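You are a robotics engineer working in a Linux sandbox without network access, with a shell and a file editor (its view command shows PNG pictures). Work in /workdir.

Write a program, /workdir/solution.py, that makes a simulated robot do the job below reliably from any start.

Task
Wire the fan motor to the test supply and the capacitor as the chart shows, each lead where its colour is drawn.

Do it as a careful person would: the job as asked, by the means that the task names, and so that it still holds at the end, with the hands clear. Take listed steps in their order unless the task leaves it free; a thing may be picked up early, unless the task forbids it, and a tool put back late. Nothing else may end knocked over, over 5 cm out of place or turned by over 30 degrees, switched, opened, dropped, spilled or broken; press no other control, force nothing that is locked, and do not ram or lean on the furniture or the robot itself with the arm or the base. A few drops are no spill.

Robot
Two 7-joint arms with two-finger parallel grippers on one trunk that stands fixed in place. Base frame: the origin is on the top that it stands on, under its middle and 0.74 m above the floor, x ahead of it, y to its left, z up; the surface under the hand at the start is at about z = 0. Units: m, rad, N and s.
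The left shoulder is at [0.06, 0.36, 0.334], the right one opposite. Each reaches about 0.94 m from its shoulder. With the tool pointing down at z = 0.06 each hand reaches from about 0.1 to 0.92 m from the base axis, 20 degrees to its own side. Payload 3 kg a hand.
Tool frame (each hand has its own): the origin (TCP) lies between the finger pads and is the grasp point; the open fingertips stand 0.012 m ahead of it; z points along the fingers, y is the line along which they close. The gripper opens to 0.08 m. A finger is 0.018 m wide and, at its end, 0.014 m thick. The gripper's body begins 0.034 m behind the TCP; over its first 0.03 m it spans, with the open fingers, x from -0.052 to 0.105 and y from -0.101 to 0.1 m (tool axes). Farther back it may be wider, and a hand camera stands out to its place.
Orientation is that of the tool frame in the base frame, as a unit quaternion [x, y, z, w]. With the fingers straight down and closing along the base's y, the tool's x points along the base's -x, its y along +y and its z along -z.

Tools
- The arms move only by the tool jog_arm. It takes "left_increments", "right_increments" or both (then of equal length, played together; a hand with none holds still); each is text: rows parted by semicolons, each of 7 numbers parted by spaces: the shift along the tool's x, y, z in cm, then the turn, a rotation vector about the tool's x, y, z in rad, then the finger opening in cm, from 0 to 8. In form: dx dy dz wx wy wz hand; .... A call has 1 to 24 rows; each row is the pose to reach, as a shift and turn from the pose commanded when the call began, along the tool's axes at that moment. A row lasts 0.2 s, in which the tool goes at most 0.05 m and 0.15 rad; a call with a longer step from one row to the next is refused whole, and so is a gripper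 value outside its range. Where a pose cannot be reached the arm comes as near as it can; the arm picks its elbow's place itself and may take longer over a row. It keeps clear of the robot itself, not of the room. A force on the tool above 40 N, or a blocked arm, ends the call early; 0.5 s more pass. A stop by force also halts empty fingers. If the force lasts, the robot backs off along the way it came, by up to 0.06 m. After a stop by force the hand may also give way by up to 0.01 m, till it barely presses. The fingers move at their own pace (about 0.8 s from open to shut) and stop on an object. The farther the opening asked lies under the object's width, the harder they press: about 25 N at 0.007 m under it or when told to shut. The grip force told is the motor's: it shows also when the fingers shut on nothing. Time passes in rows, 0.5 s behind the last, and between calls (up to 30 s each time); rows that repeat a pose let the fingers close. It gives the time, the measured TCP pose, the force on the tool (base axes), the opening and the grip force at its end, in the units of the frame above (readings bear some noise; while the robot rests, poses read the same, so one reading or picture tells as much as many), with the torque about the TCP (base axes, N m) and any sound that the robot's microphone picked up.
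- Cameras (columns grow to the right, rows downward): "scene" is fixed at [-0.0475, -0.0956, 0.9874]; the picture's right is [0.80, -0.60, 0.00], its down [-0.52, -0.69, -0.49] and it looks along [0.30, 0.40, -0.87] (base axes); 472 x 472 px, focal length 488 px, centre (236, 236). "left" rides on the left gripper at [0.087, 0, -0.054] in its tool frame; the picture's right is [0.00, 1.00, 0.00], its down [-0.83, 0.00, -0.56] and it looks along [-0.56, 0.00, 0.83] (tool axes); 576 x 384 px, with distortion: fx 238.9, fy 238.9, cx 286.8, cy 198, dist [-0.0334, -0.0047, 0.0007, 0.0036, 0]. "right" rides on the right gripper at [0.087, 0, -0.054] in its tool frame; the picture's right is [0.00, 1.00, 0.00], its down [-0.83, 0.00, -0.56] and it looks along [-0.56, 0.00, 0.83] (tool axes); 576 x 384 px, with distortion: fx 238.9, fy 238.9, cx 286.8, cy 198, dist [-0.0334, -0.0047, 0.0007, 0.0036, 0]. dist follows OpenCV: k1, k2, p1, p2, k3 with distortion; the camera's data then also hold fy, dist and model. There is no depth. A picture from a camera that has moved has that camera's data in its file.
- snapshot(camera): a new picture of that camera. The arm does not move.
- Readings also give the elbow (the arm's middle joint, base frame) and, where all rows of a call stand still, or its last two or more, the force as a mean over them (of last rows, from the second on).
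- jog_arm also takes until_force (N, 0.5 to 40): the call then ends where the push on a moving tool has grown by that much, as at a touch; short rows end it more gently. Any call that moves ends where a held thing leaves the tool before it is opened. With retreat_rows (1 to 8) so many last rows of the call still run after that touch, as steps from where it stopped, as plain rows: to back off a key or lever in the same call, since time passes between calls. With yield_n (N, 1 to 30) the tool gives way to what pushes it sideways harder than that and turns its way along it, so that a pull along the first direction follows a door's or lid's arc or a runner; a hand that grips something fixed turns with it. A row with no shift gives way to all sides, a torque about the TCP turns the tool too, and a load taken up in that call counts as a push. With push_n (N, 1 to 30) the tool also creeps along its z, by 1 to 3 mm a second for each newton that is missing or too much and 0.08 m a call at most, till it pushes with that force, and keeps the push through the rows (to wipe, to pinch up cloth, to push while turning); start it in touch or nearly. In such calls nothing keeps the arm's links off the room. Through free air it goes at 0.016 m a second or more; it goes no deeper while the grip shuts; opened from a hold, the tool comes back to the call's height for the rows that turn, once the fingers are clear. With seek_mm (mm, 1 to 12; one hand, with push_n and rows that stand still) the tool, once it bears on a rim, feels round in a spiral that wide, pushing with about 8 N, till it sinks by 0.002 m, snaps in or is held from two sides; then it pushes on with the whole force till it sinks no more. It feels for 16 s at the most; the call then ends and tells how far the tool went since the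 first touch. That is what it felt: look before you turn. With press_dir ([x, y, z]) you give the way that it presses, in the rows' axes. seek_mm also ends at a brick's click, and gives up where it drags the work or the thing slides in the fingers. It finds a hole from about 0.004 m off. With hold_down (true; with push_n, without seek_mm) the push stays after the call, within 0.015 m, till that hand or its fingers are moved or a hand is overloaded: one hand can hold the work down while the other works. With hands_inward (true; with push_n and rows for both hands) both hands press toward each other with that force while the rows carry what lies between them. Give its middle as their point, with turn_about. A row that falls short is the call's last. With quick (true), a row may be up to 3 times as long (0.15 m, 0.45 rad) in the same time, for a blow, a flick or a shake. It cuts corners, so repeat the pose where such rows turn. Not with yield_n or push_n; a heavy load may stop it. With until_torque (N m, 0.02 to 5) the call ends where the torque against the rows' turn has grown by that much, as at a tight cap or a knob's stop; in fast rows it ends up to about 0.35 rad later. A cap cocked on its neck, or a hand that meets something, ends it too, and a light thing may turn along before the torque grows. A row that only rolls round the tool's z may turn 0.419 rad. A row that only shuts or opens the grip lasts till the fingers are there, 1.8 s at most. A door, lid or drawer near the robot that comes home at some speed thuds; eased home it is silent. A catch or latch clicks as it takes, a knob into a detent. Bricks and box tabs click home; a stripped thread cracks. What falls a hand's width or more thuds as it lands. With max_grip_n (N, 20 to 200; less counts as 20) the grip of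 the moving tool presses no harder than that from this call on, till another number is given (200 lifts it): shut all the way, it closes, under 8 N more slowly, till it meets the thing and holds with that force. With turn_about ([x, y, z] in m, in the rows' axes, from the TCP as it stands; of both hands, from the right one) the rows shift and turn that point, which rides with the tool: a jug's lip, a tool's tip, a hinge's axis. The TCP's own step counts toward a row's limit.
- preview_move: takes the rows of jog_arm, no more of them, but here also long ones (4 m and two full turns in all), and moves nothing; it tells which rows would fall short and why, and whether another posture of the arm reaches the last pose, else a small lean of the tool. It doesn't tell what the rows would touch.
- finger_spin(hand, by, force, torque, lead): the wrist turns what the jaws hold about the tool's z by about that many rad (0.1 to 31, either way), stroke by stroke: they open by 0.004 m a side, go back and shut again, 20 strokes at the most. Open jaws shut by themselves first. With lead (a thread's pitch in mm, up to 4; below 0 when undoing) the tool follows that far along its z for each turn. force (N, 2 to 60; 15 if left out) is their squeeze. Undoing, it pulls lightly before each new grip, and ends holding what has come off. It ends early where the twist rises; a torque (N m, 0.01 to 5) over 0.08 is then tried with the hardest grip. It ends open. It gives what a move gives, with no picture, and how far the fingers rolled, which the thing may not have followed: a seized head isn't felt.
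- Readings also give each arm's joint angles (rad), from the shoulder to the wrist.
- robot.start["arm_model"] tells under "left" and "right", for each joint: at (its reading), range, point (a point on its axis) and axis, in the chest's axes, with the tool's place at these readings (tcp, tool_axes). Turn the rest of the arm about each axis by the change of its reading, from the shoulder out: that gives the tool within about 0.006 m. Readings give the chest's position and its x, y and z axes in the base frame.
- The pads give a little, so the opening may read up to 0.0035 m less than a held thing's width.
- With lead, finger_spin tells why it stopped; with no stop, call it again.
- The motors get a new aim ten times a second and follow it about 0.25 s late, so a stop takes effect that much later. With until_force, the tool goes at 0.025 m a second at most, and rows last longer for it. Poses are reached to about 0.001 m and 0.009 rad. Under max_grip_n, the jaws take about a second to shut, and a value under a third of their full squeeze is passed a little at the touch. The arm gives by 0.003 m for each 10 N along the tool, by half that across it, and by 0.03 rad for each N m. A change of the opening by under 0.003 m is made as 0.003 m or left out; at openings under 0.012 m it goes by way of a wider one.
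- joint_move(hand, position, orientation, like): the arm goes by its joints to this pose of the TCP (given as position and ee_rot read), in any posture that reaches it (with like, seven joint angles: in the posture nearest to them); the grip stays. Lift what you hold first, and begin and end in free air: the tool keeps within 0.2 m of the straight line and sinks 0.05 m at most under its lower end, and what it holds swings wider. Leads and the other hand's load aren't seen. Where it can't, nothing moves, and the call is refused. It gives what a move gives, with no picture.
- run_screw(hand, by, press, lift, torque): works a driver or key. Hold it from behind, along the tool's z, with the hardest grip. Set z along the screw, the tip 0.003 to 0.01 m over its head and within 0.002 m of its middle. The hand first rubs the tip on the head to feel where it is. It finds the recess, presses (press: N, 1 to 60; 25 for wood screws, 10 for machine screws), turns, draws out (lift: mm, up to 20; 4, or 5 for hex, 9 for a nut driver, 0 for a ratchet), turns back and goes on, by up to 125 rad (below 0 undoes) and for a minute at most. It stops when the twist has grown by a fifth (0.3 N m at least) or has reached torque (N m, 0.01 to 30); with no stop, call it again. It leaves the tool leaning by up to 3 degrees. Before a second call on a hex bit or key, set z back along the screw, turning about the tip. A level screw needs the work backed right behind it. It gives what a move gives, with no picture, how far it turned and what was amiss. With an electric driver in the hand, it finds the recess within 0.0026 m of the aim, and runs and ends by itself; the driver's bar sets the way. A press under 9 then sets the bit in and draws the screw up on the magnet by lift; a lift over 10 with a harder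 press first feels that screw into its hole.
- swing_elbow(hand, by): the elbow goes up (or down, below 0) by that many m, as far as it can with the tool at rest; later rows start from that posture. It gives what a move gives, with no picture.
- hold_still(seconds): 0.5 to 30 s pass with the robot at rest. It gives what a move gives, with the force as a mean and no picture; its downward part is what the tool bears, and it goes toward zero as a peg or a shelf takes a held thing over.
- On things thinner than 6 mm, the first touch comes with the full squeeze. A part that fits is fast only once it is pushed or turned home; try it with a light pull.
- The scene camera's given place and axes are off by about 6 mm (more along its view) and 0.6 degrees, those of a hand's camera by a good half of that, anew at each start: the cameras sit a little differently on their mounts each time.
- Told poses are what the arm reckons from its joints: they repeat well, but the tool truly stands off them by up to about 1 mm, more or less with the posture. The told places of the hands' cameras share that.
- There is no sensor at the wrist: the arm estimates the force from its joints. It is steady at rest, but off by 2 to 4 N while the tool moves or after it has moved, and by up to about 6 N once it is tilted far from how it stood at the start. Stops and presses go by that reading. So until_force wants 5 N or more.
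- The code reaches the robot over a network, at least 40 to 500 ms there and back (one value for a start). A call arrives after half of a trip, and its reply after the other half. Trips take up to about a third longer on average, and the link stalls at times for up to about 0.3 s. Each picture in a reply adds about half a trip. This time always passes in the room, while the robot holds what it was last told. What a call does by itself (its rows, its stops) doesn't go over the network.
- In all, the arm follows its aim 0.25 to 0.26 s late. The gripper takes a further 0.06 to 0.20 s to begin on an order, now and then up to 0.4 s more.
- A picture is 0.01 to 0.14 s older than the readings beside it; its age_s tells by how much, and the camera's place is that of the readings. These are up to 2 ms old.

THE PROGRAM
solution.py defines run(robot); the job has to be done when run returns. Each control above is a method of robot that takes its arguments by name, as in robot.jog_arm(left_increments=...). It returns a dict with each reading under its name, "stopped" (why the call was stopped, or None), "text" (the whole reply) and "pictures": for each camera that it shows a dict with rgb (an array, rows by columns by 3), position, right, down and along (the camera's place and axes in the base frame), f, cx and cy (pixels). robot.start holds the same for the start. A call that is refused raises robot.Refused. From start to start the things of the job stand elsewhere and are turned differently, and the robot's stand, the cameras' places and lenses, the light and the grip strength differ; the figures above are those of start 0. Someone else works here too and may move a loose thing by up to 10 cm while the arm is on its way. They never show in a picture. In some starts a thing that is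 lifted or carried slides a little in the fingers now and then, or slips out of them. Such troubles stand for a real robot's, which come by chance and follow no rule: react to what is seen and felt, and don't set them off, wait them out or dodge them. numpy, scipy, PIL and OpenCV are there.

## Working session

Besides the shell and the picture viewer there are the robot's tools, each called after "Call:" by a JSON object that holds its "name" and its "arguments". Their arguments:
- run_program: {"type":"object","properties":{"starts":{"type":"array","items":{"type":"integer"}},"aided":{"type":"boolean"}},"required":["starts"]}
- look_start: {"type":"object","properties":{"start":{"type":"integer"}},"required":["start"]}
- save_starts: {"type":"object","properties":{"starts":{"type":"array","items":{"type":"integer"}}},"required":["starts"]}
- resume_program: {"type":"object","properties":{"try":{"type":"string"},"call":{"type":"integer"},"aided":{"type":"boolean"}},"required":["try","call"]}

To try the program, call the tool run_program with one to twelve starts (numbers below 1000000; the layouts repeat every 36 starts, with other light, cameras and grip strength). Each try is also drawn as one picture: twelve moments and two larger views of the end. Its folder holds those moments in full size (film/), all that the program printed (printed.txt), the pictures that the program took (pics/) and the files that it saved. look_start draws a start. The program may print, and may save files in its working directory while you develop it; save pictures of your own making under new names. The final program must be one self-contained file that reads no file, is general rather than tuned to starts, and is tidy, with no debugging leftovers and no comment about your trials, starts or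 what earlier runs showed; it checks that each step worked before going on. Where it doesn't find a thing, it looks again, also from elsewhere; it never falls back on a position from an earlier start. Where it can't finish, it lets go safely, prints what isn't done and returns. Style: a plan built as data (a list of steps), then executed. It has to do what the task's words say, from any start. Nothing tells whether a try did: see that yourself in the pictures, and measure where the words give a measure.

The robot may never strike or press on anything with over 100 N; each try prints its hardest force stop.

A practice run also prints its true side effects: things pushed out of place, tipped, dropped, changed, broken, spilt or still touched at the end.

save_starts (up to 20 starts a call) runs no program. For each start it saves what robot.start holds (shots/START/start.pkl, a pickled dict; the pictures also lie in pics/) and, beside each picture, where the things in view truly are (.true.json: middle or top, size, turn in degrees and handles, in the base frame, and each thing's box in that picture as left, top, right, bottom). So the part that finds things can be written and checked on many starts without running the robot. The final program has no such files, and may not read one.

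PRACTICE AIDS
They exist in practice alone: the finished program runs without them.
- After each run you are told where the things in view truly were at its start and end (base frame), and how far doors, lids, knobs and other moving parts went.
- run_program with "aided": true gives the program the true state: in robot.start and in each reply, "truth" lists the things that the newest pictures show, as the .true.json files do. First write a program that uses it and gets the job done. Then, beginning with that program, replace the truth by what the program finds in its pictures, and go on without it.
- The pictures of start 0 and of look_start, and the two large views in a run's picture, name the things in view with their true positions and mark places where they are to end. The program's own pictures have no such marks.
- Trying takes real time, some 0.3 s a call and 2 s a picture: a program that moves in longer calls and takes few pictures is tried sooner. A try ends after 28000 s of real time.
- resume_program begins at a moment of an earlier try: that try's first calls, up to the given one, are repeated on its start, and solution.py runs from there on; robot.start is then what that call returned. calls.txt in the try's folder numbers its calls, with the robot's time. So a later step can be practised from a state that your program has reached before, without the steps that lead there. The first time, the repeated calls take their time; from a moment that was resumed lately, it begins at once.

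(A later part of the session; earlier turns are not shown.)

Call:
{"name": "run_program", "arguments": {"starts": [456,457,458,459,460,461,462,463,464,465,466,467]}}

```text
start 456: the program ran to its end; ended at 992 s after 333 calls; force stops 0; side effects: none; picture: runs/074_start456/film.png
truly, at the start (base frame, m): black patch lead middle [0.164, 0.845, 0.003]; black plug middle [0.198, 0.736, 0.007], turned -176.0 degrees; red patch lead middle [0.428, 0.911, 0.003]; red plug middle [0.378, 0.809, 0.007], turned 167.0 degrees; red plug middle [0.428, 0.797, 0.007], turned 167.0 degrees; yellow patch lead middle [0.177, -0.004, 0.004]; yellow plug middle [0.15, 0.112, 0.007], turned 2.0 degrees; yellow plug middle [0.215, 0.102, 0.008], turned -4.0 degrees; blue patch lead middle [0.213, 0.034, 0.003]; blue plug middle [0.264, 0.137, 0.007], turned -37.0 degrees; blue plug middle [0.304, 0.101, 0.007], turned -38.0 degrees
truly, at the end (base frame, m): black patch lead middle [0.142, 0.584, 0.019]; black plug middle [0.248, 0.55, 0.042], turned -90.0 degrees; black plug middle [0.248, 0.625, 0.042], turned -90.0 degrees; red patch lead middle [0.145, 0.585, 0.022]; red plug middle [0.248, 0.51, 0.042], turned -90.0 degrees; red plug middle [0.248, 0.665, 0.042], turned -90.0 degrees; yellow patch lead middle [0.222, 0.356, 0.023]; yellow plug middle [0.248, 0.245, 0.042], turned -90.0 degrees; yellow plug middle [0.248, 0.47, 0.042], turned -90.0 degrees; blue patch lead middle [0.217, 0.317, 0.02]; blue plug middle [0.248, 0.205, 0.042], turned -90.0 degrees; blue plug middle [0.248, 0.43, 0.042], turned -90.0 degrees
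All four leads are plugged in as the chart shows.

start 457: the program ran to its end; ended at 918 s after 299 calls; force stops 0; side effects: none; picture: runs/074_start457/film.png
truly, at the start (base frame, m): red patch lead middle [0.342, 0.816, 0.003]; red plug middle [0.309, 0.707, 0.007], turned 176.0 degrees; red plug middle [0.36, 0.704, 0.007], turned 176.0 degrees; yellow patch lead middle [0.247, -0.04, 0.003]; yellow plug middle [0.172, 0.047, 0.007], turned 27.0 degrees; yellow plug middle [0.22, 0.07, 0.007], turned 27.0 degrees; blue patch lead middle [0.338, -0.076, 0.004]; blue plug middle [0.331, 0.026, 0.007], turned -16.0 degrees; blue plug middle [0.388, 0.037, 0.007], turned -14.0 degrees
truly, at the end (base frame, m): black patch lead middle [0.141, 0.533, 0.019]; black plug middle [0.248, 0.5, 0.042], turned -90.0 degrees; black plug middle [0.248, 0.575, 0.042], turned -90.0 degrees; red patch lead middle [0.145, 0.535, 0.023]; red plug middle [0.248, 0.46, 0.042], turned -90.0 degrees; red plug middle [0.248, 0.615, 0.042], turned -90.0 degrees; yellow patch lead middle [0.208, 0.306, 0.016]; yellow plug middle [0.248, 0.195, 0.042], turned -90.0 degrees; yellow plug middle [0.248, 0.42, 0.042], turned -90.0 degrees; blue patch lead middle [0.202, 0.267, 0.016]; blue plug middle [0.248, 0.155, 0.042], turned -90.0 degrees; blue plug middle [0.248, 0.38, 0.042], turned -90.0 degrees
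All four leads are plugged in as the chart shows.

start 458: the program ran to its end; ended at 1097 s after 401 calls; force stops 1, the hardest at 41 N; side effects: none; picture: runs/074_start458/film.png
truly, at the start (base frame, m): black patch lead middle [0.125, 0.765, 0.003]; black plug middle [0.165, 0.658, 0.007], turned -146.0 degrees; black plug middle [0.208, 0.687, 0.007], turned -146.0 degrees; red patch lead middle [0.363, 0.914, 0.003]; red plug middle [0.319, 0.809, 0.007], turned 170.0 degrees; red plug middle [0.37, 0.8, 0.007], turned 170.0 degrees; yellow patch lead middle [0.216, 0.124, 0.003]; yellow plug middle [0.145, 0.213, 0.007], turned 25.0 degrees; yellow plug middle [0.192, 0.235, 0.007], turned 25.0 degrees; blue patch lead middle [0.375, 0.032, 0.003]; blue plug middle [0.417, 0.139, 0.007], turned -8.0 degrees
truly, at the end (base frame, m): black patch lead middle [0.141, 0.584, 0.019]; black plug middle [0.248, 0.55, 0.042], turned -90.0 degrees; black plug middle [0.248, 0.625, 0.042], turned -90.0 degrees; red patch lead middle [0.145, 0.585, 0.023]; red plug middle [0.248, 0.51, 0.042], turned -90.0 degrees; red plug middle [0.248, 0.665, 0.042], turned -90.0 degrees; yellow patch lead middle [0.22, 0.357, 0.024]; yellow plug middle [0.248, 0.245, 0.042], turned -90.0 degrees; yellow plug middle [0.248, 0.47, 0.042], turned -90.0 degrees; blue patch lead middle [0.217, 0.317, 0.02]; blue plug middle [0.248, 0.205, 0.042], turned -90.0 degrees; blue plug middle [0.248, 0.43, 0.042], turned -90.0 degrees
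the plug did not snap into LIVE
All four leads are plugged in as the chart shows.

start 459: the program ran to its end; ended at 1203 s after 437 calls; force stops 0; side effects: none; picture: runs/074_start459/film.png
truly, at the start (base frame, m): black patch lead middle [-0.022, 0.818, 0.003]; black plug middle [-0.007, 0.706, 0.007], turned -159.0 degrees; black plug middle [0.041, 0.724, 0.007], turned -159.0 degrees; red patch lead middle [0.2, 0.869, 0.003]; red plug middle [0.132, 0.778, 0.007], turned 156.0 degrees; red plug middle [0.179, 0.757, 0.007], turned 156.0 degrees; yellow patch lead middle [0.013, 0.126, 0.003]; yellow plug middle [0.057, 0.231, 0.007], turned -36.0 degrees; yellow plug middle [0.099, 0.2, 0.007], turned -36.0 degrees; blue patch lead middle [0.308, 0.058, 0.003]; blue plug middle [0.301, 0.172, 0.007], turned -10.0 degrees; blue plug middle [0.353, 0.163, 0.007], turned -10.0 degrees
truly, at the end (base frame, m): black patch lead middle [0.092, 0.632, 0.019]; black plug middle [0.198, 0.6, 0.042], turned -90.0 degrees; black plug middle [0.198, 0.675, 0.042], turned -90.0 degrees; red patch lead middle [0.095, 0.634, 0.022]; red plug middle [0.198, 0.56, 0.042], turned -90.0 degrees; red plug middle [0.198, 0.715, 0.042], turned -90.0 degrees; yellow patch lead middle [0.181, 0.396, 0.016]; yellow plug middle [0.198, 0.295, 0.042], turned -90.0 degrees; yellow plug middle [0.198, 0.52, 0.042], turned -90.0 degrees; blue patch lead middle [0.18, 0.359, 0.023]; blue plug middle [0.198, 0.255, 0.042], turned -90.0 degrees; blue plug middle [0.198, 0.48, 0.042], turned -90.0 degrees
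All four leads are plugged in as the chart shows.

start 460: the program ran to its end; ended at 911 s after 327 calls; force stops 0; side effects: none; picture: runs/074_start460/film.png
truly, at the start (base frame, m): black patch lead middle [0.081, 0.731, 0.003]; black plug middle [0.13, 0.628, 0.007], turned -142.0 degrees; black plug middle [0.171, 0.66, 0.007], turned -142.0 degrees; red patch lead middle [0.333, 0.844, 0.003]; red plug middle [0.264, 0.753, 0.007], turned 156.0 degrees; red plug middle [0.312, 0.732, 0.007], turned 156.0 degrees; yellow patch lead middle [0.198, 0.031, 0.003]; yellow plug middle [0.131, 0.123, 0.007], turned 23.0 degrees; yellow plug middle [0.179, 0.143, 0.007], turned 23.0 degrees; blue patch lead middle [0.425, -0.019, 0.003]; blue plug middle [0.365, 0.077, 0.007], turned 19.0 degrees; blue plug middle [0.414, 0.094, 0.007], turned 19.0 degrees
truly, at the end (base frame, m): black patch lead middle [0.142, 0.584, 0.019]; black plug middle [0.248, 0.55, 0.042], turned -90.0 degrees; black plug middle [0.248, 0.625, 0.042], turned -90.0 degrees; red patch lead middle [0.144, 0.585, 0.023]; red plug middle [0.248, 0.51, 0.042], turned -90.0 degrees; red plug middle [0.247, 0.665, 0.042], turned -89.0 degrees; yellow patch lead middle [0.222, 0.356, 0.024]; yellow plug middle [0.248, 0.245, 0.042], turned -90.0 degrees; yellow plug middle [0.248, 0.47, 0.042], turned -90.0 degrees; blue patch lead middle [0.217, 0.317, 0.02]; blue plug middle [0.248, 0.205, 0.042], turned -90.0 degrees; blue plug middle [0.248, 0.43, 0.042], turned -90.0 degrees
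All four leads are plugged in as the chart shows.

start 461: the program ran to its end; ended at 1197 s after 439 calls; force stops 0; side effects: rt blue lead is still touched; picture: runs/074_start461/film.png
truly, at the start (base frame, m): black patch lead middle [0.08, 0.871, 0.003]; black plug middle [0.067, 0.758, 0.007], turned -174.0 degrees; black plug middle [0.118, 0.764, 0.007], turned -174.0 degrees; red patch lead middle [0.206, 0.931, 0.003]; red plug middle [0.191, 0.818, 0.007], turned -174.0 degrees; red plug middle [0.243, 0.823, 0.007], turned -174.0 degrees; yellow patch lead middle [0.004, 0.125, 0.003]; yellow plug middle [-0.009, 0.238, 0.007], turned -6.0 degrees; yellow plug middle [0.042, 0.233, 0.007], turned -6.0 degrees; blue patch lead middle [0.24, 0.055, 0.003]; blue plug middle [0.206, 0.164, 0.007], turned 4.0 degrees; blue plug middle [0.258, 0.168, 0.007], turned 4.0 degrees
truly, at the end (base frame, m): black patch lead middle [0.092, 0.636, 0.019]; black plug middle [0.198, 0.6, 0.042], turned -90.0 degrees; black plug middle [0.198, 0.675, 0.042], turned -90.0 degrees; red patch lead middle [0.095, 0.634, 0.022]; red plug middle [0.198, 0.56, 0.042], turned -90.0 degrees; red plug middle [0.198, 0.715, 0.042], turned -90.0 degrees; yellow patch lead middle [0.181, 0.397, 0.017]; yellow plug middle [0.198, 0.295, 0.042], turned -90.0 degrees; yellow plug middle [0.198, 0.52, 0.042], turned -90.0 degrees; blue patch lead middle [0.159, 0.361, 0.077]; blue plug middle [0.198, 0.255, 0.042], turned 90.0 degrees; blue plug middle [0.198, 0.48, 0.042], turned -90.0 degrees
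All four leads are plugged in as the chart shows.

start 462: the program ran to its end; ended at 1072 s after 368 calls; force stops 0; side effects: none; picture: runs/074_start462/film.png
truly, at the start (base frame, m): black patch lead middle [0.12, 0.757, 0.003]; black plug middle [0.138, 0.644, 0.007], turned -158.0 degrees; black plug middle [0.186, 0.664, 0.007], turned -158.0 degrees; red patch lead middle [0.231, 0.876, 0.003]; red plug middle [0.272, 0.77, 0.007], turned -146.0 degrees; red plug middle [0.315, 0.799, 0.007], turned -146.0 degrees; yellow patch lead middle [0.254, -0.013, 0.004]; yellow plug middle [0.222, 0.093, 0.007], turned 28.0 degrees; blue patch lead middle [0.339, -0.003, 0.004]; blue plug middle [0.313, 0.108, 0.007], turned 2.0 degrees; blue plug middle [0.363, 0.108, 0.007], turned 4.0 degrees
truly, at the end (base frame, m): black patch lead middle [0.142, 0.585, 0.019]; black plug middle [0.248, 0.55, 0.042], turned -90.0 degrees; black plug middle [0.248, 0.625, 0.042], turned -90.0 degrees; red patch lead middle [0.145, 0.583, 0.022]; red plug middle [0.248, 0.51, 0.042], turned -90.0 degrees; red plug middle [0.248, 0.665, 0.042], turned -90.0 degrees; yellow patch lead middle [0.233, 0.354, 0.017]; yellow plug middle [0.248, 0.245, 0.042], turned -90.0 degrees; yellow plug middle [0.248, 0.47, 0.042], turned -90.0 degrees; blue patch lead middle [0.21, 0.314, 0.023]; blue plug middle [0.248, 0.43, 0.042], turned 90.0 degrees; blue plug middle [0.248, 0.205, 0.042], turned 90.0 degrees
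All four leads are plugged in as the chart shows.

start 463: the program ran to its end; ended at 1024 s after 330 calls; force stops 0; side effects: none; picture: runs/074_start463/film.png
truly, at the start (base frame, m): red patch lead middle [0.41, 0.831, 0.003]; red plug middle [0.398, 0.718, 0.007], turned -173.0 degrees; red plug middle [0.45, 0.724, 0.007], turned -173.0 degrees; yellow patch lead middle [0.233, 0.071, 0.003]; blue patch lead middle [0.29, 0.047, 0.004]; blue plug middle [0.337, 0.15, 0.007], turned -39.0 degrees; blue plug middle [0.379, 0.119, 0.007], turned -36.0 degrees
truly, at the end (base frame, m): black patch lead middle [0.141, 0.584, 0.019]; black plug middle [0.248, 0.55, 0.042], turned -90.0 degrees; black plug middle [0.248, 0.625, 0.042], turned -90.0 degrees; red patch lead middle [0.145, 0.585, 0.022]; red plug middle [0.248, 0.51, 0.042], turned -90.0 degrees; red plug middle [0.248, 0.665, 0.042], turned -90.0 degrees; yellow patch lead middle [0.224, 0.356, 0.029]; yellow plug middle [0.248, 0.245, 0.042], turned -90.0 degrees; yellow plug middle [0.248, 0.47, 0.042], turned -90.0 degrees; blue patch lead middle [0.217, 0.318, 0.019]; blue plug middle [0.247, 0.205, 0.042], turned -90.0 degrees; blue plug middle [0.248, 0.43, 0.042], turned -90.0 degrees
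All four leads are plugged in as the chart shows.

start 464: the program ran to its end; ended at 1099 s after 388 calls; force stops 0; side effects: none; picture: runs/074_start464/film.png
truly, at the start (base frame, m): red patch lead middle [0.275, 0.862, 0.003]; red plug middle [0.33, 0.763, 0.007], turned -164.0 degrees; yellow patch lead middle [0.166, 0.117, 0.003]; yellow plug middle [0.157, 0.23, 0.007], turned 25.0 degrees; blue patch lead middle [0.178, 0.004, 0.003]; blue plug middle [0.229, 0.106, 0.007], turned -40.0 degrees; blue plug middle [0.269, 0.073, 0.007], turned -40.0 degrees
truly, at the end (base frame, m): black plug middle [0.089, 0.697, 0.007], turned -160.0 degrees; red patch lead middle [0.096, 0.589, 0.02]; red plug middle [0.198, 0.51, 0.042], turned -90.0 degrees; red plug middle [0.198, 0.665, 0.042], turned -90.0 degrees; yellow patch lead middle [0.166, 0.117, 0.003]; yellow plug middle [0.157, 0.23, 0.007], turned 25.0 degrees; blue patch lead middle [0.389, -0.039, 0.003]; blue plug middle [0.246, -0.027, 0.007], turned 69.0 degrees; blue plug middle [0.428, 0.105, 0.008], turned -6.0 degrees
no hand can get at LINK
no hand can get at START
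there is no way to take the black lead to COMMON
there is no way to take the black lead to COMMON
no loose black plug was found
no loose black plug was found
no hand can get at LINK
no hand can get at START
there is no way to take the black lead to COMMON
no loose black plug was found
there is no way to take the black lead to COMMON
no loose black plug was found
Not wired: NEUTRAL, COMMON, LINK, START, FEED, OUT

start 465: the program ran to its end; ended at 1174 s after 397 calls; force stops 1, the hardest at 41 N; side effects: none; picture: runs/074_start465/film.png
truly, at the start (base frame, m): black patch lead middle [0.249, 0.868, 0.003]; black plug middle [0.179, 0.776, 0.007], turned 156.0 degrees; black plug middle [0.231, 0.757, 0.007], turned 156.0 degrees; red patch lead middle [0.227, 0.767, 0.003]; red plug middle [0.17, 0.668, 0.007], turned 163.0 degrees; red plug middle [0.22, 0.653, 0.007], turned 163.0 degrees; yellow patch lead middle [0.087, 0.127, 0.003]; blue patch lead middle [0.16, 0.063, 0.003]; blue plug middle [0.171, 0.176, 0.007], turned -19.0 degrees; blue plug middle [0.22, 0.16, 0.007], turned -19.0 degrees
truly, at the end (base frame, m): black patch lead middle [0.142, 0.584, 0.019]; black plug middle [0.248, 0.55, 0.042], turned -90.0 degrees; black plug middle [0.248, 0.625, 0.042], turned -90.0 degrees; red patch lead middle [0.145, 0.586, 0.021]; red plug middle [0.248, 0.51, 0.042], turned -90.0 degrees; red plug middle [0.248, 0.665, 0.042], turned -90.0 degrees; yellow patch lead middle [0.221, 0.357, 0.024]; yellow plug middle [0.248, 0.245, 0.042], turned -90.0 degrees; yellow plug middle [0.248, 0.47, 0.042], turned -90.0 degrees; blue patch lead middle [0.217, 0.317, 0.019]; blue plug middle [0.248, 0.205, 0.042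], turned -90.0 degrees; blue plug middle [0.248, 0.43, 0.042], turned -90.0 degrees
All four leads are plugged in as the chart shows.

start 466: the program ran to its end; ended at 977 s after 320 calls; force stops 0; side effects: none; picture: runs/074_start466/film.png
truly, at the start (base frame, m): black patch lead middle [0.161, 0.755, 0.003]; black plug middle [0.167, 0.641, 0.007], turned -164.0 degrees; black plug middle [0.217, 0.656, 0.007], turned -164.0 degrees; red patch lead middle [0.269, 0.846, 0.003]; red plug middle [0.256, 0.733, 0.007], turned -173.0 degrees; red plug middle [0.308, 0.739, 0.007], turned -173.0 degrees; yellow patch lead middle [0.105, -0.006, 0.003]; blue patch lead middle [0.369, 0.015, 0.003]; blue plug middle [0.329, 0.122, 0.007], turned 7.0 degrees; blue plug middle [0.381, 0.129, 0.007], turned 7.0 degrees
truly, at the end (base frame, m): black patch lead middle [0.142, 0.584, 0.019]; black plug middle [0.248, 0.55, 0.042], turned -90.0 degrees; black plug middle [0.248, 0.625, 0.042], turned -90.0 degrees; red patch lead middle [0.145, 0.585, 0.022]; red plug middle [0.248, 0.51, 0.042], turned -90.0 degrees; red plug middle [0.248, 0.665, 0.042], turned -90.0 degrees; yellow patch lead middle [0.222, 0.357, 0.024]; yellow plug middle [0.248, 0.245, 0.042], turned -90.0 degrees; yellow plug middle [0.248, 0.47, 0.042], turned -90.0 degrees; blue patch lead middle [0.218, 0.317, 0.02]; blue plug middle [0.248, 0.205, 0.042], turned -90.0 degrees; blue plug middle [0.248, 0.43, 0.042], turned -90.0 degrees
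All four leads are plugged in as the chart shows.

start 467: the program ran to its end; ended at 1166 s after 371 calls; force stops 0; side effects: none; picture: runs/074_start467/film.png
truly, at the start (base frame, m): black patch lead middle [0.194, 0.916, 0.003]; black plug middle [0.186, 0.803, 0.007], turned -171.0 degrees; black plug middle [0.237, 0.811, 0.007], turned -171.0 degrees; red patch lead middle [0.296, 0.903, 0.003]; red plug middle [0.312, 0.791, 0.007], turned -159.0 degrees; red plug middle [0.36, 0.809, 0.007], turned -159.0 degrees; yellow patch lead middle [0.201, 0.09, 0.003]; yellow plug middle [0.231, 0.2, 0.007], turned -2.0 degrees; blue patch lead middle [0.315, -0.03, 0.003]; blue plug middle [0.276, 0.077, 0.007], turned 7.0 degrees; blue plug middle [0.328, 0.083, 0.007], turned 7.0 degrees
truly, at the end (base frame, m): black patch lead middle [0.141, 0.584, 0.019]; black plug middle [0.248, 0.55, 0.042], turned -90.0 degrees; black plug middle [0.248, 0.625, 0.042], turned -90.0 degrees; red patch lead middle [0.145, 0.585, 0.022]; red plug middle [0.248, 0.51, 0.042], turned -90.0 degrees; red plug middle [0.248, 0.665, 0.042], turned -90.0 degrees; yellow patch lead middle [0.222, 0.357, 0.026]; yellow plug middle [0.248, 0.245, 0.042], turned -90.0 degrees; yellow plug middle [0.248, 0.47, 0.042], turned -90.0 degrees; blue patch lead middle [0.211, 0.321, 0.019]; blue plug middle [0.248, 0.205, 0.042], turned -90.0 degrees; blue plug middle [0.248, 0.43, 0.042], turned -90.0 degrees
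the left arm was stopped: stopped (left hand): the arm was blocked (arm near the robot's body); the commanded pose is now the measured one
All four leads are plugged in as the chart shows.
```

```bash
cd /workdir && cmp solution.py bak/solution_074_final.py && echo same && wc -l solution.py && ls -d runs/* 2>/dev/null | tail -3; ls; grep -e base -e BEST my/q23.log | head -30; ps aux | grep python | head
```

```text
same
1970 solution.py
runs/074_start465
runs/074_start466
runs/074_start467
__pycache__
bak
my
pics
runs
shots
solution.py
src
start0
base 157 y cost 8 (185,247,-85) -58/-180 (134,199,-94) -8/0 (211,197,-80) 159/-0 b cost 9 (132,174,-95) -1/-0 (111,183,-115) -13/-0 (206,175,-79) 78/180
BEST 113 [[-0.045, -0.52, 0.43, 90.0, 0.0, 0.0], [-0.065, -0.64, 0.43, 81.535, 0.0, 0.0], [-0.06, -0.58, 0.33, 85.0, -0.53, 0.0], [-0.064, -0.49, 0.18, 70.0, -1.181, 0.0], [0.0, -0.44, 0.03, 30.0, 0.0, 0.0], [0.001, -0.4, 0.03, 15.0, 8.0, 0.0], [0.01, -0.35, 0.09, -2.454, 12.0, -5.0], [0.0, -0.27, 0.11, -10.719, 22.0, -11.0], [0.05, -0.229, 0.11, 13.042, 12.0, -9.0], [0.055, -0.125, 0.095, 15.0, 18.0, -12.0], [-0.018, -0.104, 0.085, 25.0, 28.0, -17.0], [-0.033, -0.085, 0.078, 28.0, 27.0, -16.0]]
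BEST 80 [[-0.045, -0.52, 0.43, 90.0, 0.0, 0.0], [-0.065, -0.64, 0.43, 67.002, 0.0, -0.382], [-0.06, -0.58, 0.33, 85.0, 0.0, 0.0], [-0.035, -0.49, 0.18, 70.0, -0.089, 1.81], [0.005, -0.44, 0.03, 25.802, 0.0, 0.0], [0.0, -0.4, 0.03, 15.0, -1.691, -6.295], [0.01, -0.35, 0.09, 0.0, 12.0, -5.0], [-0.004, -0.27, 0.101, -5.0, 29.582, -11.0], [0.05, -0.2, 0.11, -46.793, 14.317, -5.717], [0.056, -0.125, 0.096, 15.0, 12.119, -12.0], [-0.018, -0.104, 0.085, 25.0, 28.0, -17.0], [-0.033, -0.085, 0.078, 28.0, 27.0, -16.0]]
BEST 66 [[-0.045, -0.52, 0.43, 90.0, 0.0, 0.0], [-0.065, -0.64, 0.43, 69.142, 0.0, -0.382], [-0.06, -0.58, 0.33, 85.0, 0.0, 10.753], [-0.035, -0.486, 0.18, 58.069, -0.089, 1.81], [0.028, -0.44, 0.043, 25.802, 0.0, 0.0], [0.0, -0.4, 0.03, 9.472, -1.691, -6.295], [0.01, -0.35, 0.09, 0.0, 6.291, -5.0], [-0.005, -0.27, 0.101, -5.0, 29.582, -11.0], [0.05, -0.219, 0.126, -46.793, 14.317, -5.717], [0.056, -0.125, 0.096, 16.642, 12.119, -12.0], [-0.018, -0.104, 0.085, 25.0, 28.0, -17.0], [-0.033, -0.085, 0.078, 28.0, 27.0, -16.0]]
BEST 64 [[-0.045, -0.52, 0.43, 90.0, 0.0, 0.0], [-0.065, -0.64, 0.43, 69.142, 0.0, -7.879], [-0.06, -0.58, 0.33, 93.573, 0.0, 2.366], [-0.048, -0.486, 0.175, 58.069, -0.934, 1.81], [0.041, -0.44, 0.043, 20.021, -5.67, 0.0], [0.0, -0.4, 0.03, 9.472, -1.691, -12.542], [0.01, -0.35, 0.089, 0.0, 6.291, -5.0], [-0.005, -0.27, 0.092, -5.0, 26.561, -13.713], [0.05, -0.219, 0.126, -30.813, 14.317, -6.413], [0.045, -0.125, 0.096, 16.642, 1.354, -12.0], [-0.018, -0.104, 0.085, 25.0, 28.0, -17.0], [-0.033, -0.085, 0.078, 28.0, 27.0, -16.0]]
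agent    20401  0.0  0.0   4320  2632 ?        S    08:20   0:00 grep python
```

Call:
{"name": "run_program", "arguments": {"starts": [468,469,470,471,472,473,474,475,476,477,478,479]}}

```text
start 468: the program ran to its end; ended at 1003 s after 362 calls; force stops 0; side effects: none; picture: runs/075_start468/film.png
truly, at the start (base frame, m): black patch lead middle [0.059, 0.791, 0.003]; black plug middle [0.081, 0.679, 0.007], turned -155.0 degrees; black plug middle [0.129, 0.701, 0.007], turned -155.0 degrees; red patch lead middle [0.27, 0.87, 0.003]; red plug middle [0.258, 0.757, 0.007], turned -173.0 degrees; red plug middle [0.31, 0.764, 0.007], turned -173.0 degrees; yellow patch lead middle [0.097, -0.016, 0.003]; yellow plug middle [0.117, 0.096, 0.007], turned -23.0 degrees; yellow plug middle [0.165, 0.076, 0.007], turned -23.0 degrees; blue patch lead middle [0.25, 0.132, 0.003]; blue plug middle [0.178, 0.214, 0.007], turned 37.0 degrees; blue plug middle [0.219, 0.245, 0.007], turned 37.0 degrees
truly, at the end (base frame, m): black patch lead middle [0.141, 0.584, 0.019]; black plug middle [0.248, 0.55, 0.042], turned -90.0 degrees; black plug middle [0.248, 0.625, 0.042], turned -90.0 degrees; red patch lead middle [0.145, 0.584, 0.022]; red plug middle [0.248, 0.51, 0.042], turned -90.0 degrees; red plug middle [0.247, 0.665, 0.042], turned -90.0 degrees; yellow patch lead middle [0.22, 0.357, 0.023]; yellow plug middle [0.248, 0.245, 0.042], turned -90.0 degrees; yellow plug middle [0.248, 0.47, 0.042], turned -90.0 degrees; blue patch lead middle [0.163, 0.31, 0.022]; blue plug middle [0.248, 0.205, 0.042], turned 90.0 degrees; blue plug middle [0.248, 0.43, 0.042], turned -90.0 degrees
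All four leads are plugged in as the chart shows.

start 469: the program ran to its end; ended at 1165 s after 392 calls; force stops 0; side effects: none; picture: runs/075_start469/film.png
truly, at the start (base frame, m): black patch lead middle [0.101, 0.829, 0.003]; black plug middle [0.025, 0.738, 0.007], turned 157.0 degrees; black plug middle [0.117, 0.707, 0.007], turned 173.0 degrees; red patch lead middle [0.125, 0.795, 0.004]; red plug middle [0.184, 0.69, 0.007], turned -141.0 degrees; red plug middle [0.217, 0.736, 0.007], turned -139.0 degrees; yellow patch lead middle [0.171, 0.14, 0.003]; yellow plug middle [0.088, 0.217, 0.007], turned 34.0 degrees; yellow plug middle [0.131, 0.246, 0.007], turned 34.0 degrees; blue patch lead middle [0.378, -0.011, 0.003]; blue plug middle [0.298, 0.071, 0.007], turned 31.0 degrees; blue plug middle [0.342, 0.098, 0.007], turned 31.0 degrees
truly, at the end (base frame, m): black patch lead middle [0.142, 0.585, 0.021]; black plug middle [0.248, 0.625, 0.042], turned 90.0 degrees; black plug middle [0.248, 0.55, 0.042], turned 90.0 degrees; red patch lead middle [0.192, 0.607, 0.04]; red plug middle [0.248, 0.51, 0.042], turned 90.0 degrees; red plug middle [0.248, 0.665, 0.042], turned 89.0 degrees; yellow patch lead middle [0.22, 0.358, 0.024]; yellow plug middle [0.248, 0.245, 0.042], turned -90.0 degrees; yellow plug middle [0.248, 0.47, 0.042], turned -90.0 degrees; blue patch lead middle [0.216, 0.317, 0.02]; blue plug middle [0.248, 0.205, 0.042], turned -90.0 degrees; blue plug middle [0.248, 0.43, 0.042], turned -90.0 degrees
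All four leads are plugged in as the chart shows.

start 470: the program ran to its end; ended at 952 s after 316 calls; force stops 0; side effects: none; picture: runs/075_start470/film.png
truly, at the start (base frame, m): red patch lead middle [0.333, 0.803, 0.003]; red plug middle [0.345, 0.69, 0.007], turned -160.0 degrees; red plug middle [0.394, 0.707, 0.007], turned -160.0 degrees; yellow patch lead middle [0.115, -0.057, 0.003]; yellow plug middle [0.095, 0.055, 0.007], turned -3.0 degrees; yellow plug middle [0.147, 0.053, 0.007], turned -3.0 degrees; blue patch lead middle [0.201, -0.024, 0.003]; blue plug middle [0.192, 0.09, 0.007], turned -9.0 degrees; blue plug middle [0.244, 0.082, 0.007], turned -9.0 degrees
truly, at the end (base frame, m): black patch lead middle [0.142, 0.531, 0.019]; black plug middle [0.248, 0.5, 0.042], turned -90.0 degrees; black plug middle [0.248, 0.575, 0.042], turned -90.0 degrees; red patch lead middle [0.145, 0.536, 0.023]; red plug middle [0.248, 0.46, 0.042], turned -90.0 degrees; red plug middle [0.248, 0.615, 0.042], turned -90.0 degrees; yellow patch lead middle [0.205, 0.307, 0.017]; yellow plug middle [0.248, 0.195, 0.042], turned -90.0 degrees; yellow plug middle [0.248, 0.42, 0.042], turned -90.0 degrees; blue patch lead middle [0.2, 0.267, 0.016]; blue plug middle [0.248, 0.155, 0.042], turned -90.0 degrees; blue plug middle [0.248, 0.38, 0.042], turned -90.0 degrees
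All four leads are plugged in as the chart shows.

start 471: the program ran to its end; ended at 963 s after 326 calls; force stops 0; side effects: none; picture: runs/075_start471/film.png
truly, at the start (base frame, m): red patch lead middle [0.466, 0.865, 0.003]; red plug middle [0.382, 0.788, 0.007], turned 146.0 degrees; red plug middle [0.425, 0.758, 0.007], turned 146.0 degrees; yellow patch lead middle [0.128, 0.006, 0.003]; yellow plug middle [0.217, 0.078, 0.007], turned -38.0 degrees; blue patch lead middle [0.336, 0.007, 0.003]; blue plug middle [0.287, 0.11, 0.007], turned 12.0 degrees
truly, at the end (base frame, m): black patch lead middle [0.142, 0.584, 0.019]; black plug middle [0.248, 0.55, 0.042], turned -90.0 degrees; black plug middle [0.248, 0.625, 0.042], turned -90.0 degrees; red patch lead middle [0.145, 0.585, 0.022]; red plug middle [0.248, 0.51, 0.042], turned -90.0 degrees; red plug middle [0.248, 0.665, 0.042], turned -90.0 degrees; yellow patch lead middle [0.221, 0.357, 0.024]; yellow plug middle [0.248, 0.245, 0.042], turned -90.0 degrees; yellow plug middle [0.248, 0.47, 0.042], turned -90.0 degrees; blue patch lead middle [0.217, 0.317, 0.02]; blue plug middle [0.248, 0.205, 0.042], turned -90.0 degrees; blue plug middle [0.248, 0.43, 0.042], turned -90.0 degrees
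All four leads are plugged in as the chart shows.

start 472: the program ran to its end; ended at 329 s after 116 calls; force stops 0; side effects: none; picture: runs/075_start472/film.png
truly, at the start (base frame, m): black patch lead middle [0.138, 0.701, 0.003]; red patch lead middle [0.313, 0.795, 0.003]; red plug middle [0.298, 0.682, 0.007], turned -174.0 degrees; red plug middle [0.35, 0.688, 0.007], turned -174.0 degrees; yellow patch lead middle [0.118, 0.056, 0.003]; yellow plug middle [0.158, 0.162, 0.007], turned -7.0 degrees; blue patch lead middle [0.267, -0.04, 0.003]; blue plug middle [0.307, 0.066, 0.007], turned -34.0 degrees; blue plug middle [0.35, 0.037, 0.007], turned -34.0 degrees
truly, at the end (base frame, m): black patch lead middle [0.091, 0.534, 0.02]; black plug middle [0.198, 0.5, 0.042], turned -90.0 degrees; black plug middle [0.197, 0.575, 0.042], turned -91.0 degrees; red patch lead middle [0.313, 0.795, 0.003]; red plug middle [0.298, 0.682, 0.007], turned -174.0 degrees; red plug middle [0.35, 0.688, 0.007], turned -174.0 degrees; yellow patch lead middle [0.118, 0.056, 0.003]; yellow plug middle [0.158, 0.162, 0.007], turned -7.0 degrees; blue patch lead middle [0.267, -0.04, 0.003]
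no hand can get at LINK
no hand can get at START
no hand can get at MAIN
no hand can get at LINK
no hand can get at START
no hand can get at MAIN
Not wired: LIVE, MAIN, LINK, START, FEED, OUT

start 473: the program ran to its end; ended at 1106 s after 372 calls; force stops 0; side effects: none; picture: runs/075_start473/film.png
truly, at the start (base frame, m): red patch lead middle [0.399, 0.865, 0.003]; red plug middle [0.39, 0.751, 0.007], turned -171.0 degrees; red plug middle [0.442, 0.759, 0.007], turned -171.0 degrees; yellow patch lead middle [0.159, 0.1, 0.003]; blue patch lead middle [0.264, -0.008, 0.003]; blue plug middle [0.3, 0.1, 0.007], turned -32.0 degrees; blue plug middle [0.344, 0.073, 0.007], turned -32.0 degrees
truly, at the end (base frame, m): black patch lead middle [0.141, 0.584, 0.019]; black plug middle [0.248, 0.55, 0.042], turned -90.0 degrees; black plug middle [0.248, 0.625, 0.042], turned -90.0 degrees; red patch lead middle [0.145, 0.585, 0.022]; red plug middle [0.248, 0.51, 0.042], turned -90.0 degrees; red plug middle [0.248, 0.665, 0.042], turned -90.0 degrees; yellow patch lead middle [0.224, 0.357, 0.031]; yellow plug middle [0.248, 0.245, 0.042], turned -90.0 degrees; yellow plug middle [0.248, 0.47, 0.042], turned -90.0 degrees; blue patch lead middle [0.218, 0.318, 0.02]; blue plug middle [0.248, 0.205, 0.042], turned -90.0 degrees; blue plug middle [0.248, 0.43, 0.042], turned -90.0 degrees
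the left hand was held up on its way
All four leads are plugged in as the chart shows.

start 474: the program ran to its end; ended at 892 s after 318 calls; force stops 0; side effects: none; picture: runs/075_start474/film.png
truly, at the start (base frame, m): black patch lead middle [0.178, 0.784, 0.003]; black plug middle [0.117, 0.688, 0.007], turned 161.0 degrees; black plug middle [0.166, 0.671, 0.007], turned 161.0 degrees; red patch lead middle [0.428, 0.875, 0.003]; red plug middle [0.36, 0.783, 0.007], turned 157.0 degrees; red plug middle [0.408, 0.763, 0.007], turned 157.0 degrees; yellow patch lead middle [0.252, 0.045, 0.003]; yellow plug middle [0.223, 0.155, 0.007], turned 28.0 degrees; blue patch lead middle [0.345, -0.033, 0.003]; blue plug middle [0.366, 0.079, 0.007], turned -24.0 degrees; blue plug middle [0.413, 0.058, 0.007], turned -24.0 degrees
truly, at the end (base frame, m): black patch lead middle [0.142, 0.584, 0.019]; black plug middle [0.248, 0.55, 0.042], turned -90.0 degrees; black plug middle [0.248, 0.625, 0.042], turned -90.0 degrees; red patch lead middle [0.145, 0.585, 0.022]; red plug middle [0.247, 0.51, 0.042], turned -90.0 degrees; red plug middle [0.248, 0.665, 0.042], turned -90.0 degrees; yellow patch lead middle [0.221, 0.356, 0.024]; yellow plug middle [0.248, 0.245, 0.042], turned -90.0 degrees; yellow plug middle [0.248, 0.47, 0.042], turned -90.0 degrees; blue patch lead middle [0.217, 0.317, 0.02]; blue plug middle [0.248, 0.205, 0.042], turned -90.0 degrees; blue plug middle [0.248, 0.43, 0.042], turned -90.0 degrees
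All four leads are plugged in as the chart shows.

start 475: the program ran to its end; ended at 915 s after 324 calls; force stops 0; side effects: none; picture: runs/075_start475/film.png
truly, at the start (base frame, m): black patch lead middle [0.17, 0.741, 0.003]; red patch lead middle [0.347, 0.89, 0.003]; red plug middle [0.306, 0.784, 0.007], turned 172.0 degrees; red plug middle [0.357, 0.776, 0.007], turned 172.0 degrees; yellow patch lead middle [0.145, -0.023, 0.003]; yellow plug middle [0.133, 0.09, 0.007], turned -7.0 degrees; yellow plug middle [0.185, 0.084, 0.007], turned -7.0 degrees; blue patch lead middle [0.288, 0.008, 0.003]; blue plug middle [0.3, 0.121, 0.007], turned -19.0 degrees; blue plug middle [0.349, 0.104, 0.007], turned -19.0 degrees
truly, at the end (base frame, m): black patch lead middle [0.141, 0.585, 0.019]; black plug middle [0.248, 0.55, 0.042], turned -90.0 degrees; black plug middle [0.248, 0.625, 0.042], turned -90.0 degrees; red patch lead middle [0.145, 0.585, 0.023]; red plug middle [0.248, 0.51, 0.042], turned -90.0 degrees; red plug middle [0.248, 0.665, 0.042], turned -90.0 degrees; yellow patch lead middle [0.223, 0.357, 0.024]; yellow plug middle [0.248, 0.245, 0.042], turned -90.0 degrees; yellow plug middle [0.248, 0.47, 0.042], turned -90.0 degrees; blue patch lead middle [0.217, 0.317, 0.02]; blue plug middle [0.248, 0.205, 0.042], turned -90.0 degrees; blue plug middle [0.248, 0.43, 0.042], turned -90.0 degrees
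All four leads are plugged in as the chart shows.

start 476: the program ran to its end; ended at 849 s after 307 calls; force stops 0; side effects: none; picture: runs/075_start476/film.png
truly, at the start (base frame, m): black patch lead middle [0.199, 0.724, 0.003]; black plug middle [0.127, 0.636, 0.007], turned 154.0 degrees; black plug middle [0.173, 0.613, 0.007], turned 154.0 degrees; red patch lead middle [0.332, 0.898, 0.003]; red plug middle [0.311, 0.786, 0.007], turned -178.0 degrees; red plug middle [0.363, 0.788, 0.007], turned -178.0 degrees; yellow patch lead middle [0.241, -0.013, 0.003]; yellow plug middle [0.205, 0.095, 0.007], turned 32.0 degrees; blue patch lead middle [0.368, -0.001, 0.003]; blue plug middle [0.329, 0.106, 0.007], turned 7.0 degrees; blue plug middle [0.38, 0.112, 0.007], turned 7.0 degrees
truly, at the end (base frame, m): black patch lead middle [0.141, 0.585, 0.019]; black plug middle [0.248, 0.55, 0.042], turned -90.0 degrees; black plug middle [0.248, 0.625, 0.042], turned -90.0 degrees; red patch lead middle [0.145, 0.585, 0.022]; red plug middle [0.248, 0.51, 0.042], turned -90.0 degrees; red plug middle [0.248, 0.665, 0.042], turned -90.0 degrees; yellow patch lead middle [0.22, 0.357, 0.024]; yellow plug middle [0.248, 0.245, 0.042], turned -90.0 degrees; yellow plug middle [0.248, 0.47, 0.042], turned -90.0 degrees; blue patch lead middle [0.217, 0.317, 0.02]; blue plug middle [0.248, 0.205, 0.042], turned -91.0 degrees; blue plug middle [0.248, 0.43, 0.042], turned -90.0 degrees
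All four leads are plugged in as the chart shows.

start 477: the program ran to its end; ended at 1249 s after 422 calls; force stops 0; side effects: none; picture: runs/075_start477/film.png
truly, at the start (base frame, m): black patch lead middle [0.247, 0.79, 0.003]; black plug middle [0.187, 0.693, 0.007], turned 162.0 degrees; black plug middle [0.236, 0.677, 0.007], turned 162.0 degrees; red patch lead middle [0.36, 0.88, 0.003]; red plug middle [0.331, 0.77, 0.007], turned 179.0 degrees; red plug middle [0.383, 0.769, 0.007], turned 179.0 degrees; yellow patch lead middle [0.193, -0.01, 0.003]; yellow plug middle [0.218, 0.101, 0.007], turned 1.0 degrees; blue patch lead middle [0.165, 0.116, 0.003]; blue plug middle [0.162, 0.23, 0.007], turned -12.0 degrees; blue plug middle [0.212, 0.219, 0.007], turned -12.0 degrees
truly, at the end (base frame, m): black patch lead middle [0.142, 0.585, 0.019]; black plug middle [0.248, 0.55, 0.042], turned -90.0 degrees; black plug middle [0.248, 0.625, 0.042], turned -90.0 degrees; red patch lead middle [0.145, 0.584, 0.022]; red plug middle [0.248, 0.51, 0.042], turned -90.0 degrees; red plug middle [0.248, 0.665, 0.042], turned -90.0 degrees; yellow patch lead middle [0.221, 0.357, 0.024]; yellow plug middle [0.248, 0.245, 0.042], turned -90.0 degrees; yellow plug middle [0.248, 0.47, 0.042], turned -90.0 degrees; blue patch lead middle [0.217, 0.317, 0.019]; blue plug middle [0.248, 0.205, 0.042], turned -90.0 degrees; blue plug middle [0.248, 0.43, 0.042], turned -90.0 degrees
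All four leads are plugged in as the chart shows.

start 478: the program ran to its end; ended at 1064 s after 399 calls; force stops 0; side effects: none; picture: runs/075_start478/film.png
truly, at the start (base frame, m): black patch lead middle [0.162, 0.883, 0.003]; black plug middle [0.191, 0.773, 0.007], turned -178.0 degrees; red patch lead middle [0.354, 0.88, 0.003]; red plug middle [0.348, 0.766, 0.007], turned -169.0 degrees; red plug middle [0.4, 0.776, 0.007], turned -169.0 degrees; yellow patch lead middle [0.093, 0.113, 0.003]; blue patch lead middle [0.235, 0.015, 0.003]; blue plug middle [0.199, 0.123, 0.007], turned 5.0 degrees; blue plug middle [0.251, 0.128, 0.007], turned 5.0 degrees
truly, at the end (base frame, m): black patch lead middle [0.091, 0.632, 0.019]; black plug middle [0.198, 0.6, 0.042], turned -90.0 degrees; black plug middle [0.198, 0.675, 0.042], turned -90.0 degrees; red patch lead middle [0.095, 0.635, 0.022]; red plug middle [0.198, 0.56, 0.042], turned -90.0 degrees; red plug middle [0.198, 0.715, 0.042], turned -90.0 degrees; yellow patch lead middle [0.183, 0.395, 0.017]; yellow plug middle [0.198, 0.295, 0.042], turned -90.0 degrees; yellow plug middle [0.198, 0.52, 0.042], turned -90.0 degrees; blue patch lead middle [0.178, 0.361, 0.023]; blue plug middle [0.198, 0.255, 0.042], turned -90.0 degrees; blue plug middle [0.198, 0.48, 0.042], turned -90.0 degrees
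All four leads are plugged in as the chart shows.

start 479: the program ran to its end; ended at 863 s after 307 calls; force stops 0; side effects: none; picture: runs/075_start479/film.png
truly, at the start (base frame, m): black patch lead middle [0.243, 0.85, 0.003]; black plug middle [0.161, 0.771, 0.007], turned 147.0 degrees; black plug middle [0.204, 0.743, 0.007], turned 147.0 degrees; red patch lead middle [0.392, 0.786, 0.003]; red plug middle [0.393, 0.672, 0.007], turned -166.0 degrees; red plug middle [0.443, 0.684, 0.007], turned -166.0 degrees; yellow patch lead middle [0.107, 0.019, 0.003]; yellow plug middle [0.053, 0.119, 0.007], turned 15.0 degrees; yellow plug middle [0.103, 0.133, 0.007], turned 16.0 degrees; blue patch lead middle [0.295, -0.067, 0.003]; blue plug middle [0.292, 0.047, 0.007], turned -12.0 degrees; blue plug middle [0.343, 0.037, 0.007], turned -12.0 degrees
truly, at the end (base frame, m): black patch lead middle [0.142, 0.533, 0.019]; black plug middle [0.248, 0.5, 0.042], turned -90.0 degrees; black plug middle [0.248, 0.575, 0.042], turned -90.0 degrees; red patch lead middle [0.145, 0.536, 0.023]; red plug middle [0.248, 0.46, 0.042], turned -90.0 degrees; red plug middle [0.248, 0.615, 0.042], turned -90.0 degrees; yellow patch lead middle [0.207, 0.306, 0.016]; yellow plug middle [0.248, 0.195, 0.042], turned -90.0 degrees; yellow plug middle [0.248, 0.42, 0.042], turned -90.0 degrees; blue patch lead middle [0.202, 0.267, 0.016]; blue plug middle [0.248, 0.155, 0.042], turned -91.0 degrees; blue plug middle [0.248, 0.38, 0.042], turned -90.0 degrees
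All four leads are plugged in as the chart shows.
```

View /workdir/runs/075_start478/film.png

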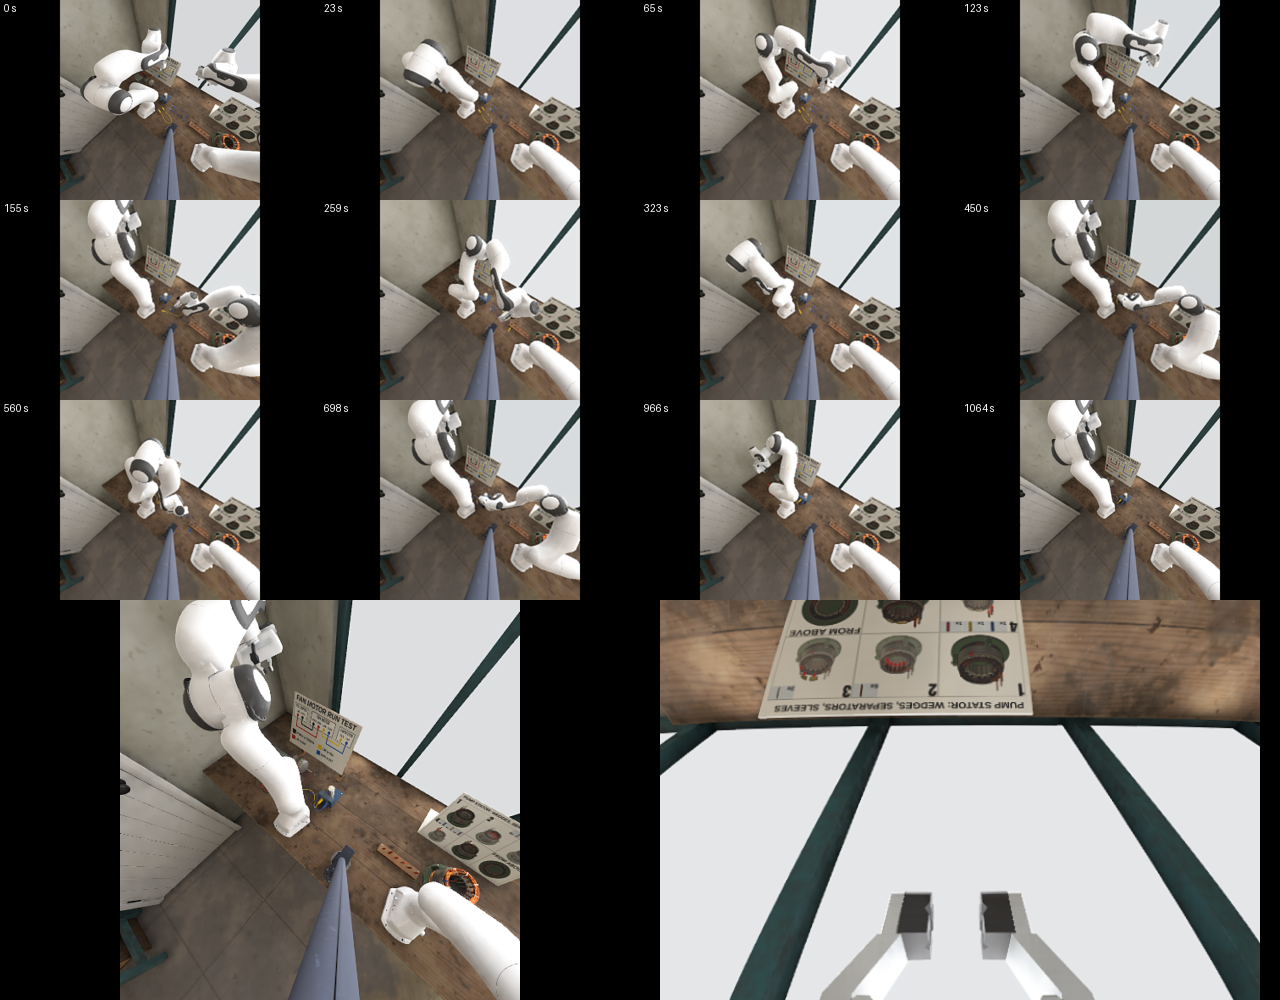

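```bash
cd /workdir && cmp solution.py bak/solution_074_final.py && echo same
```

```text
same
```

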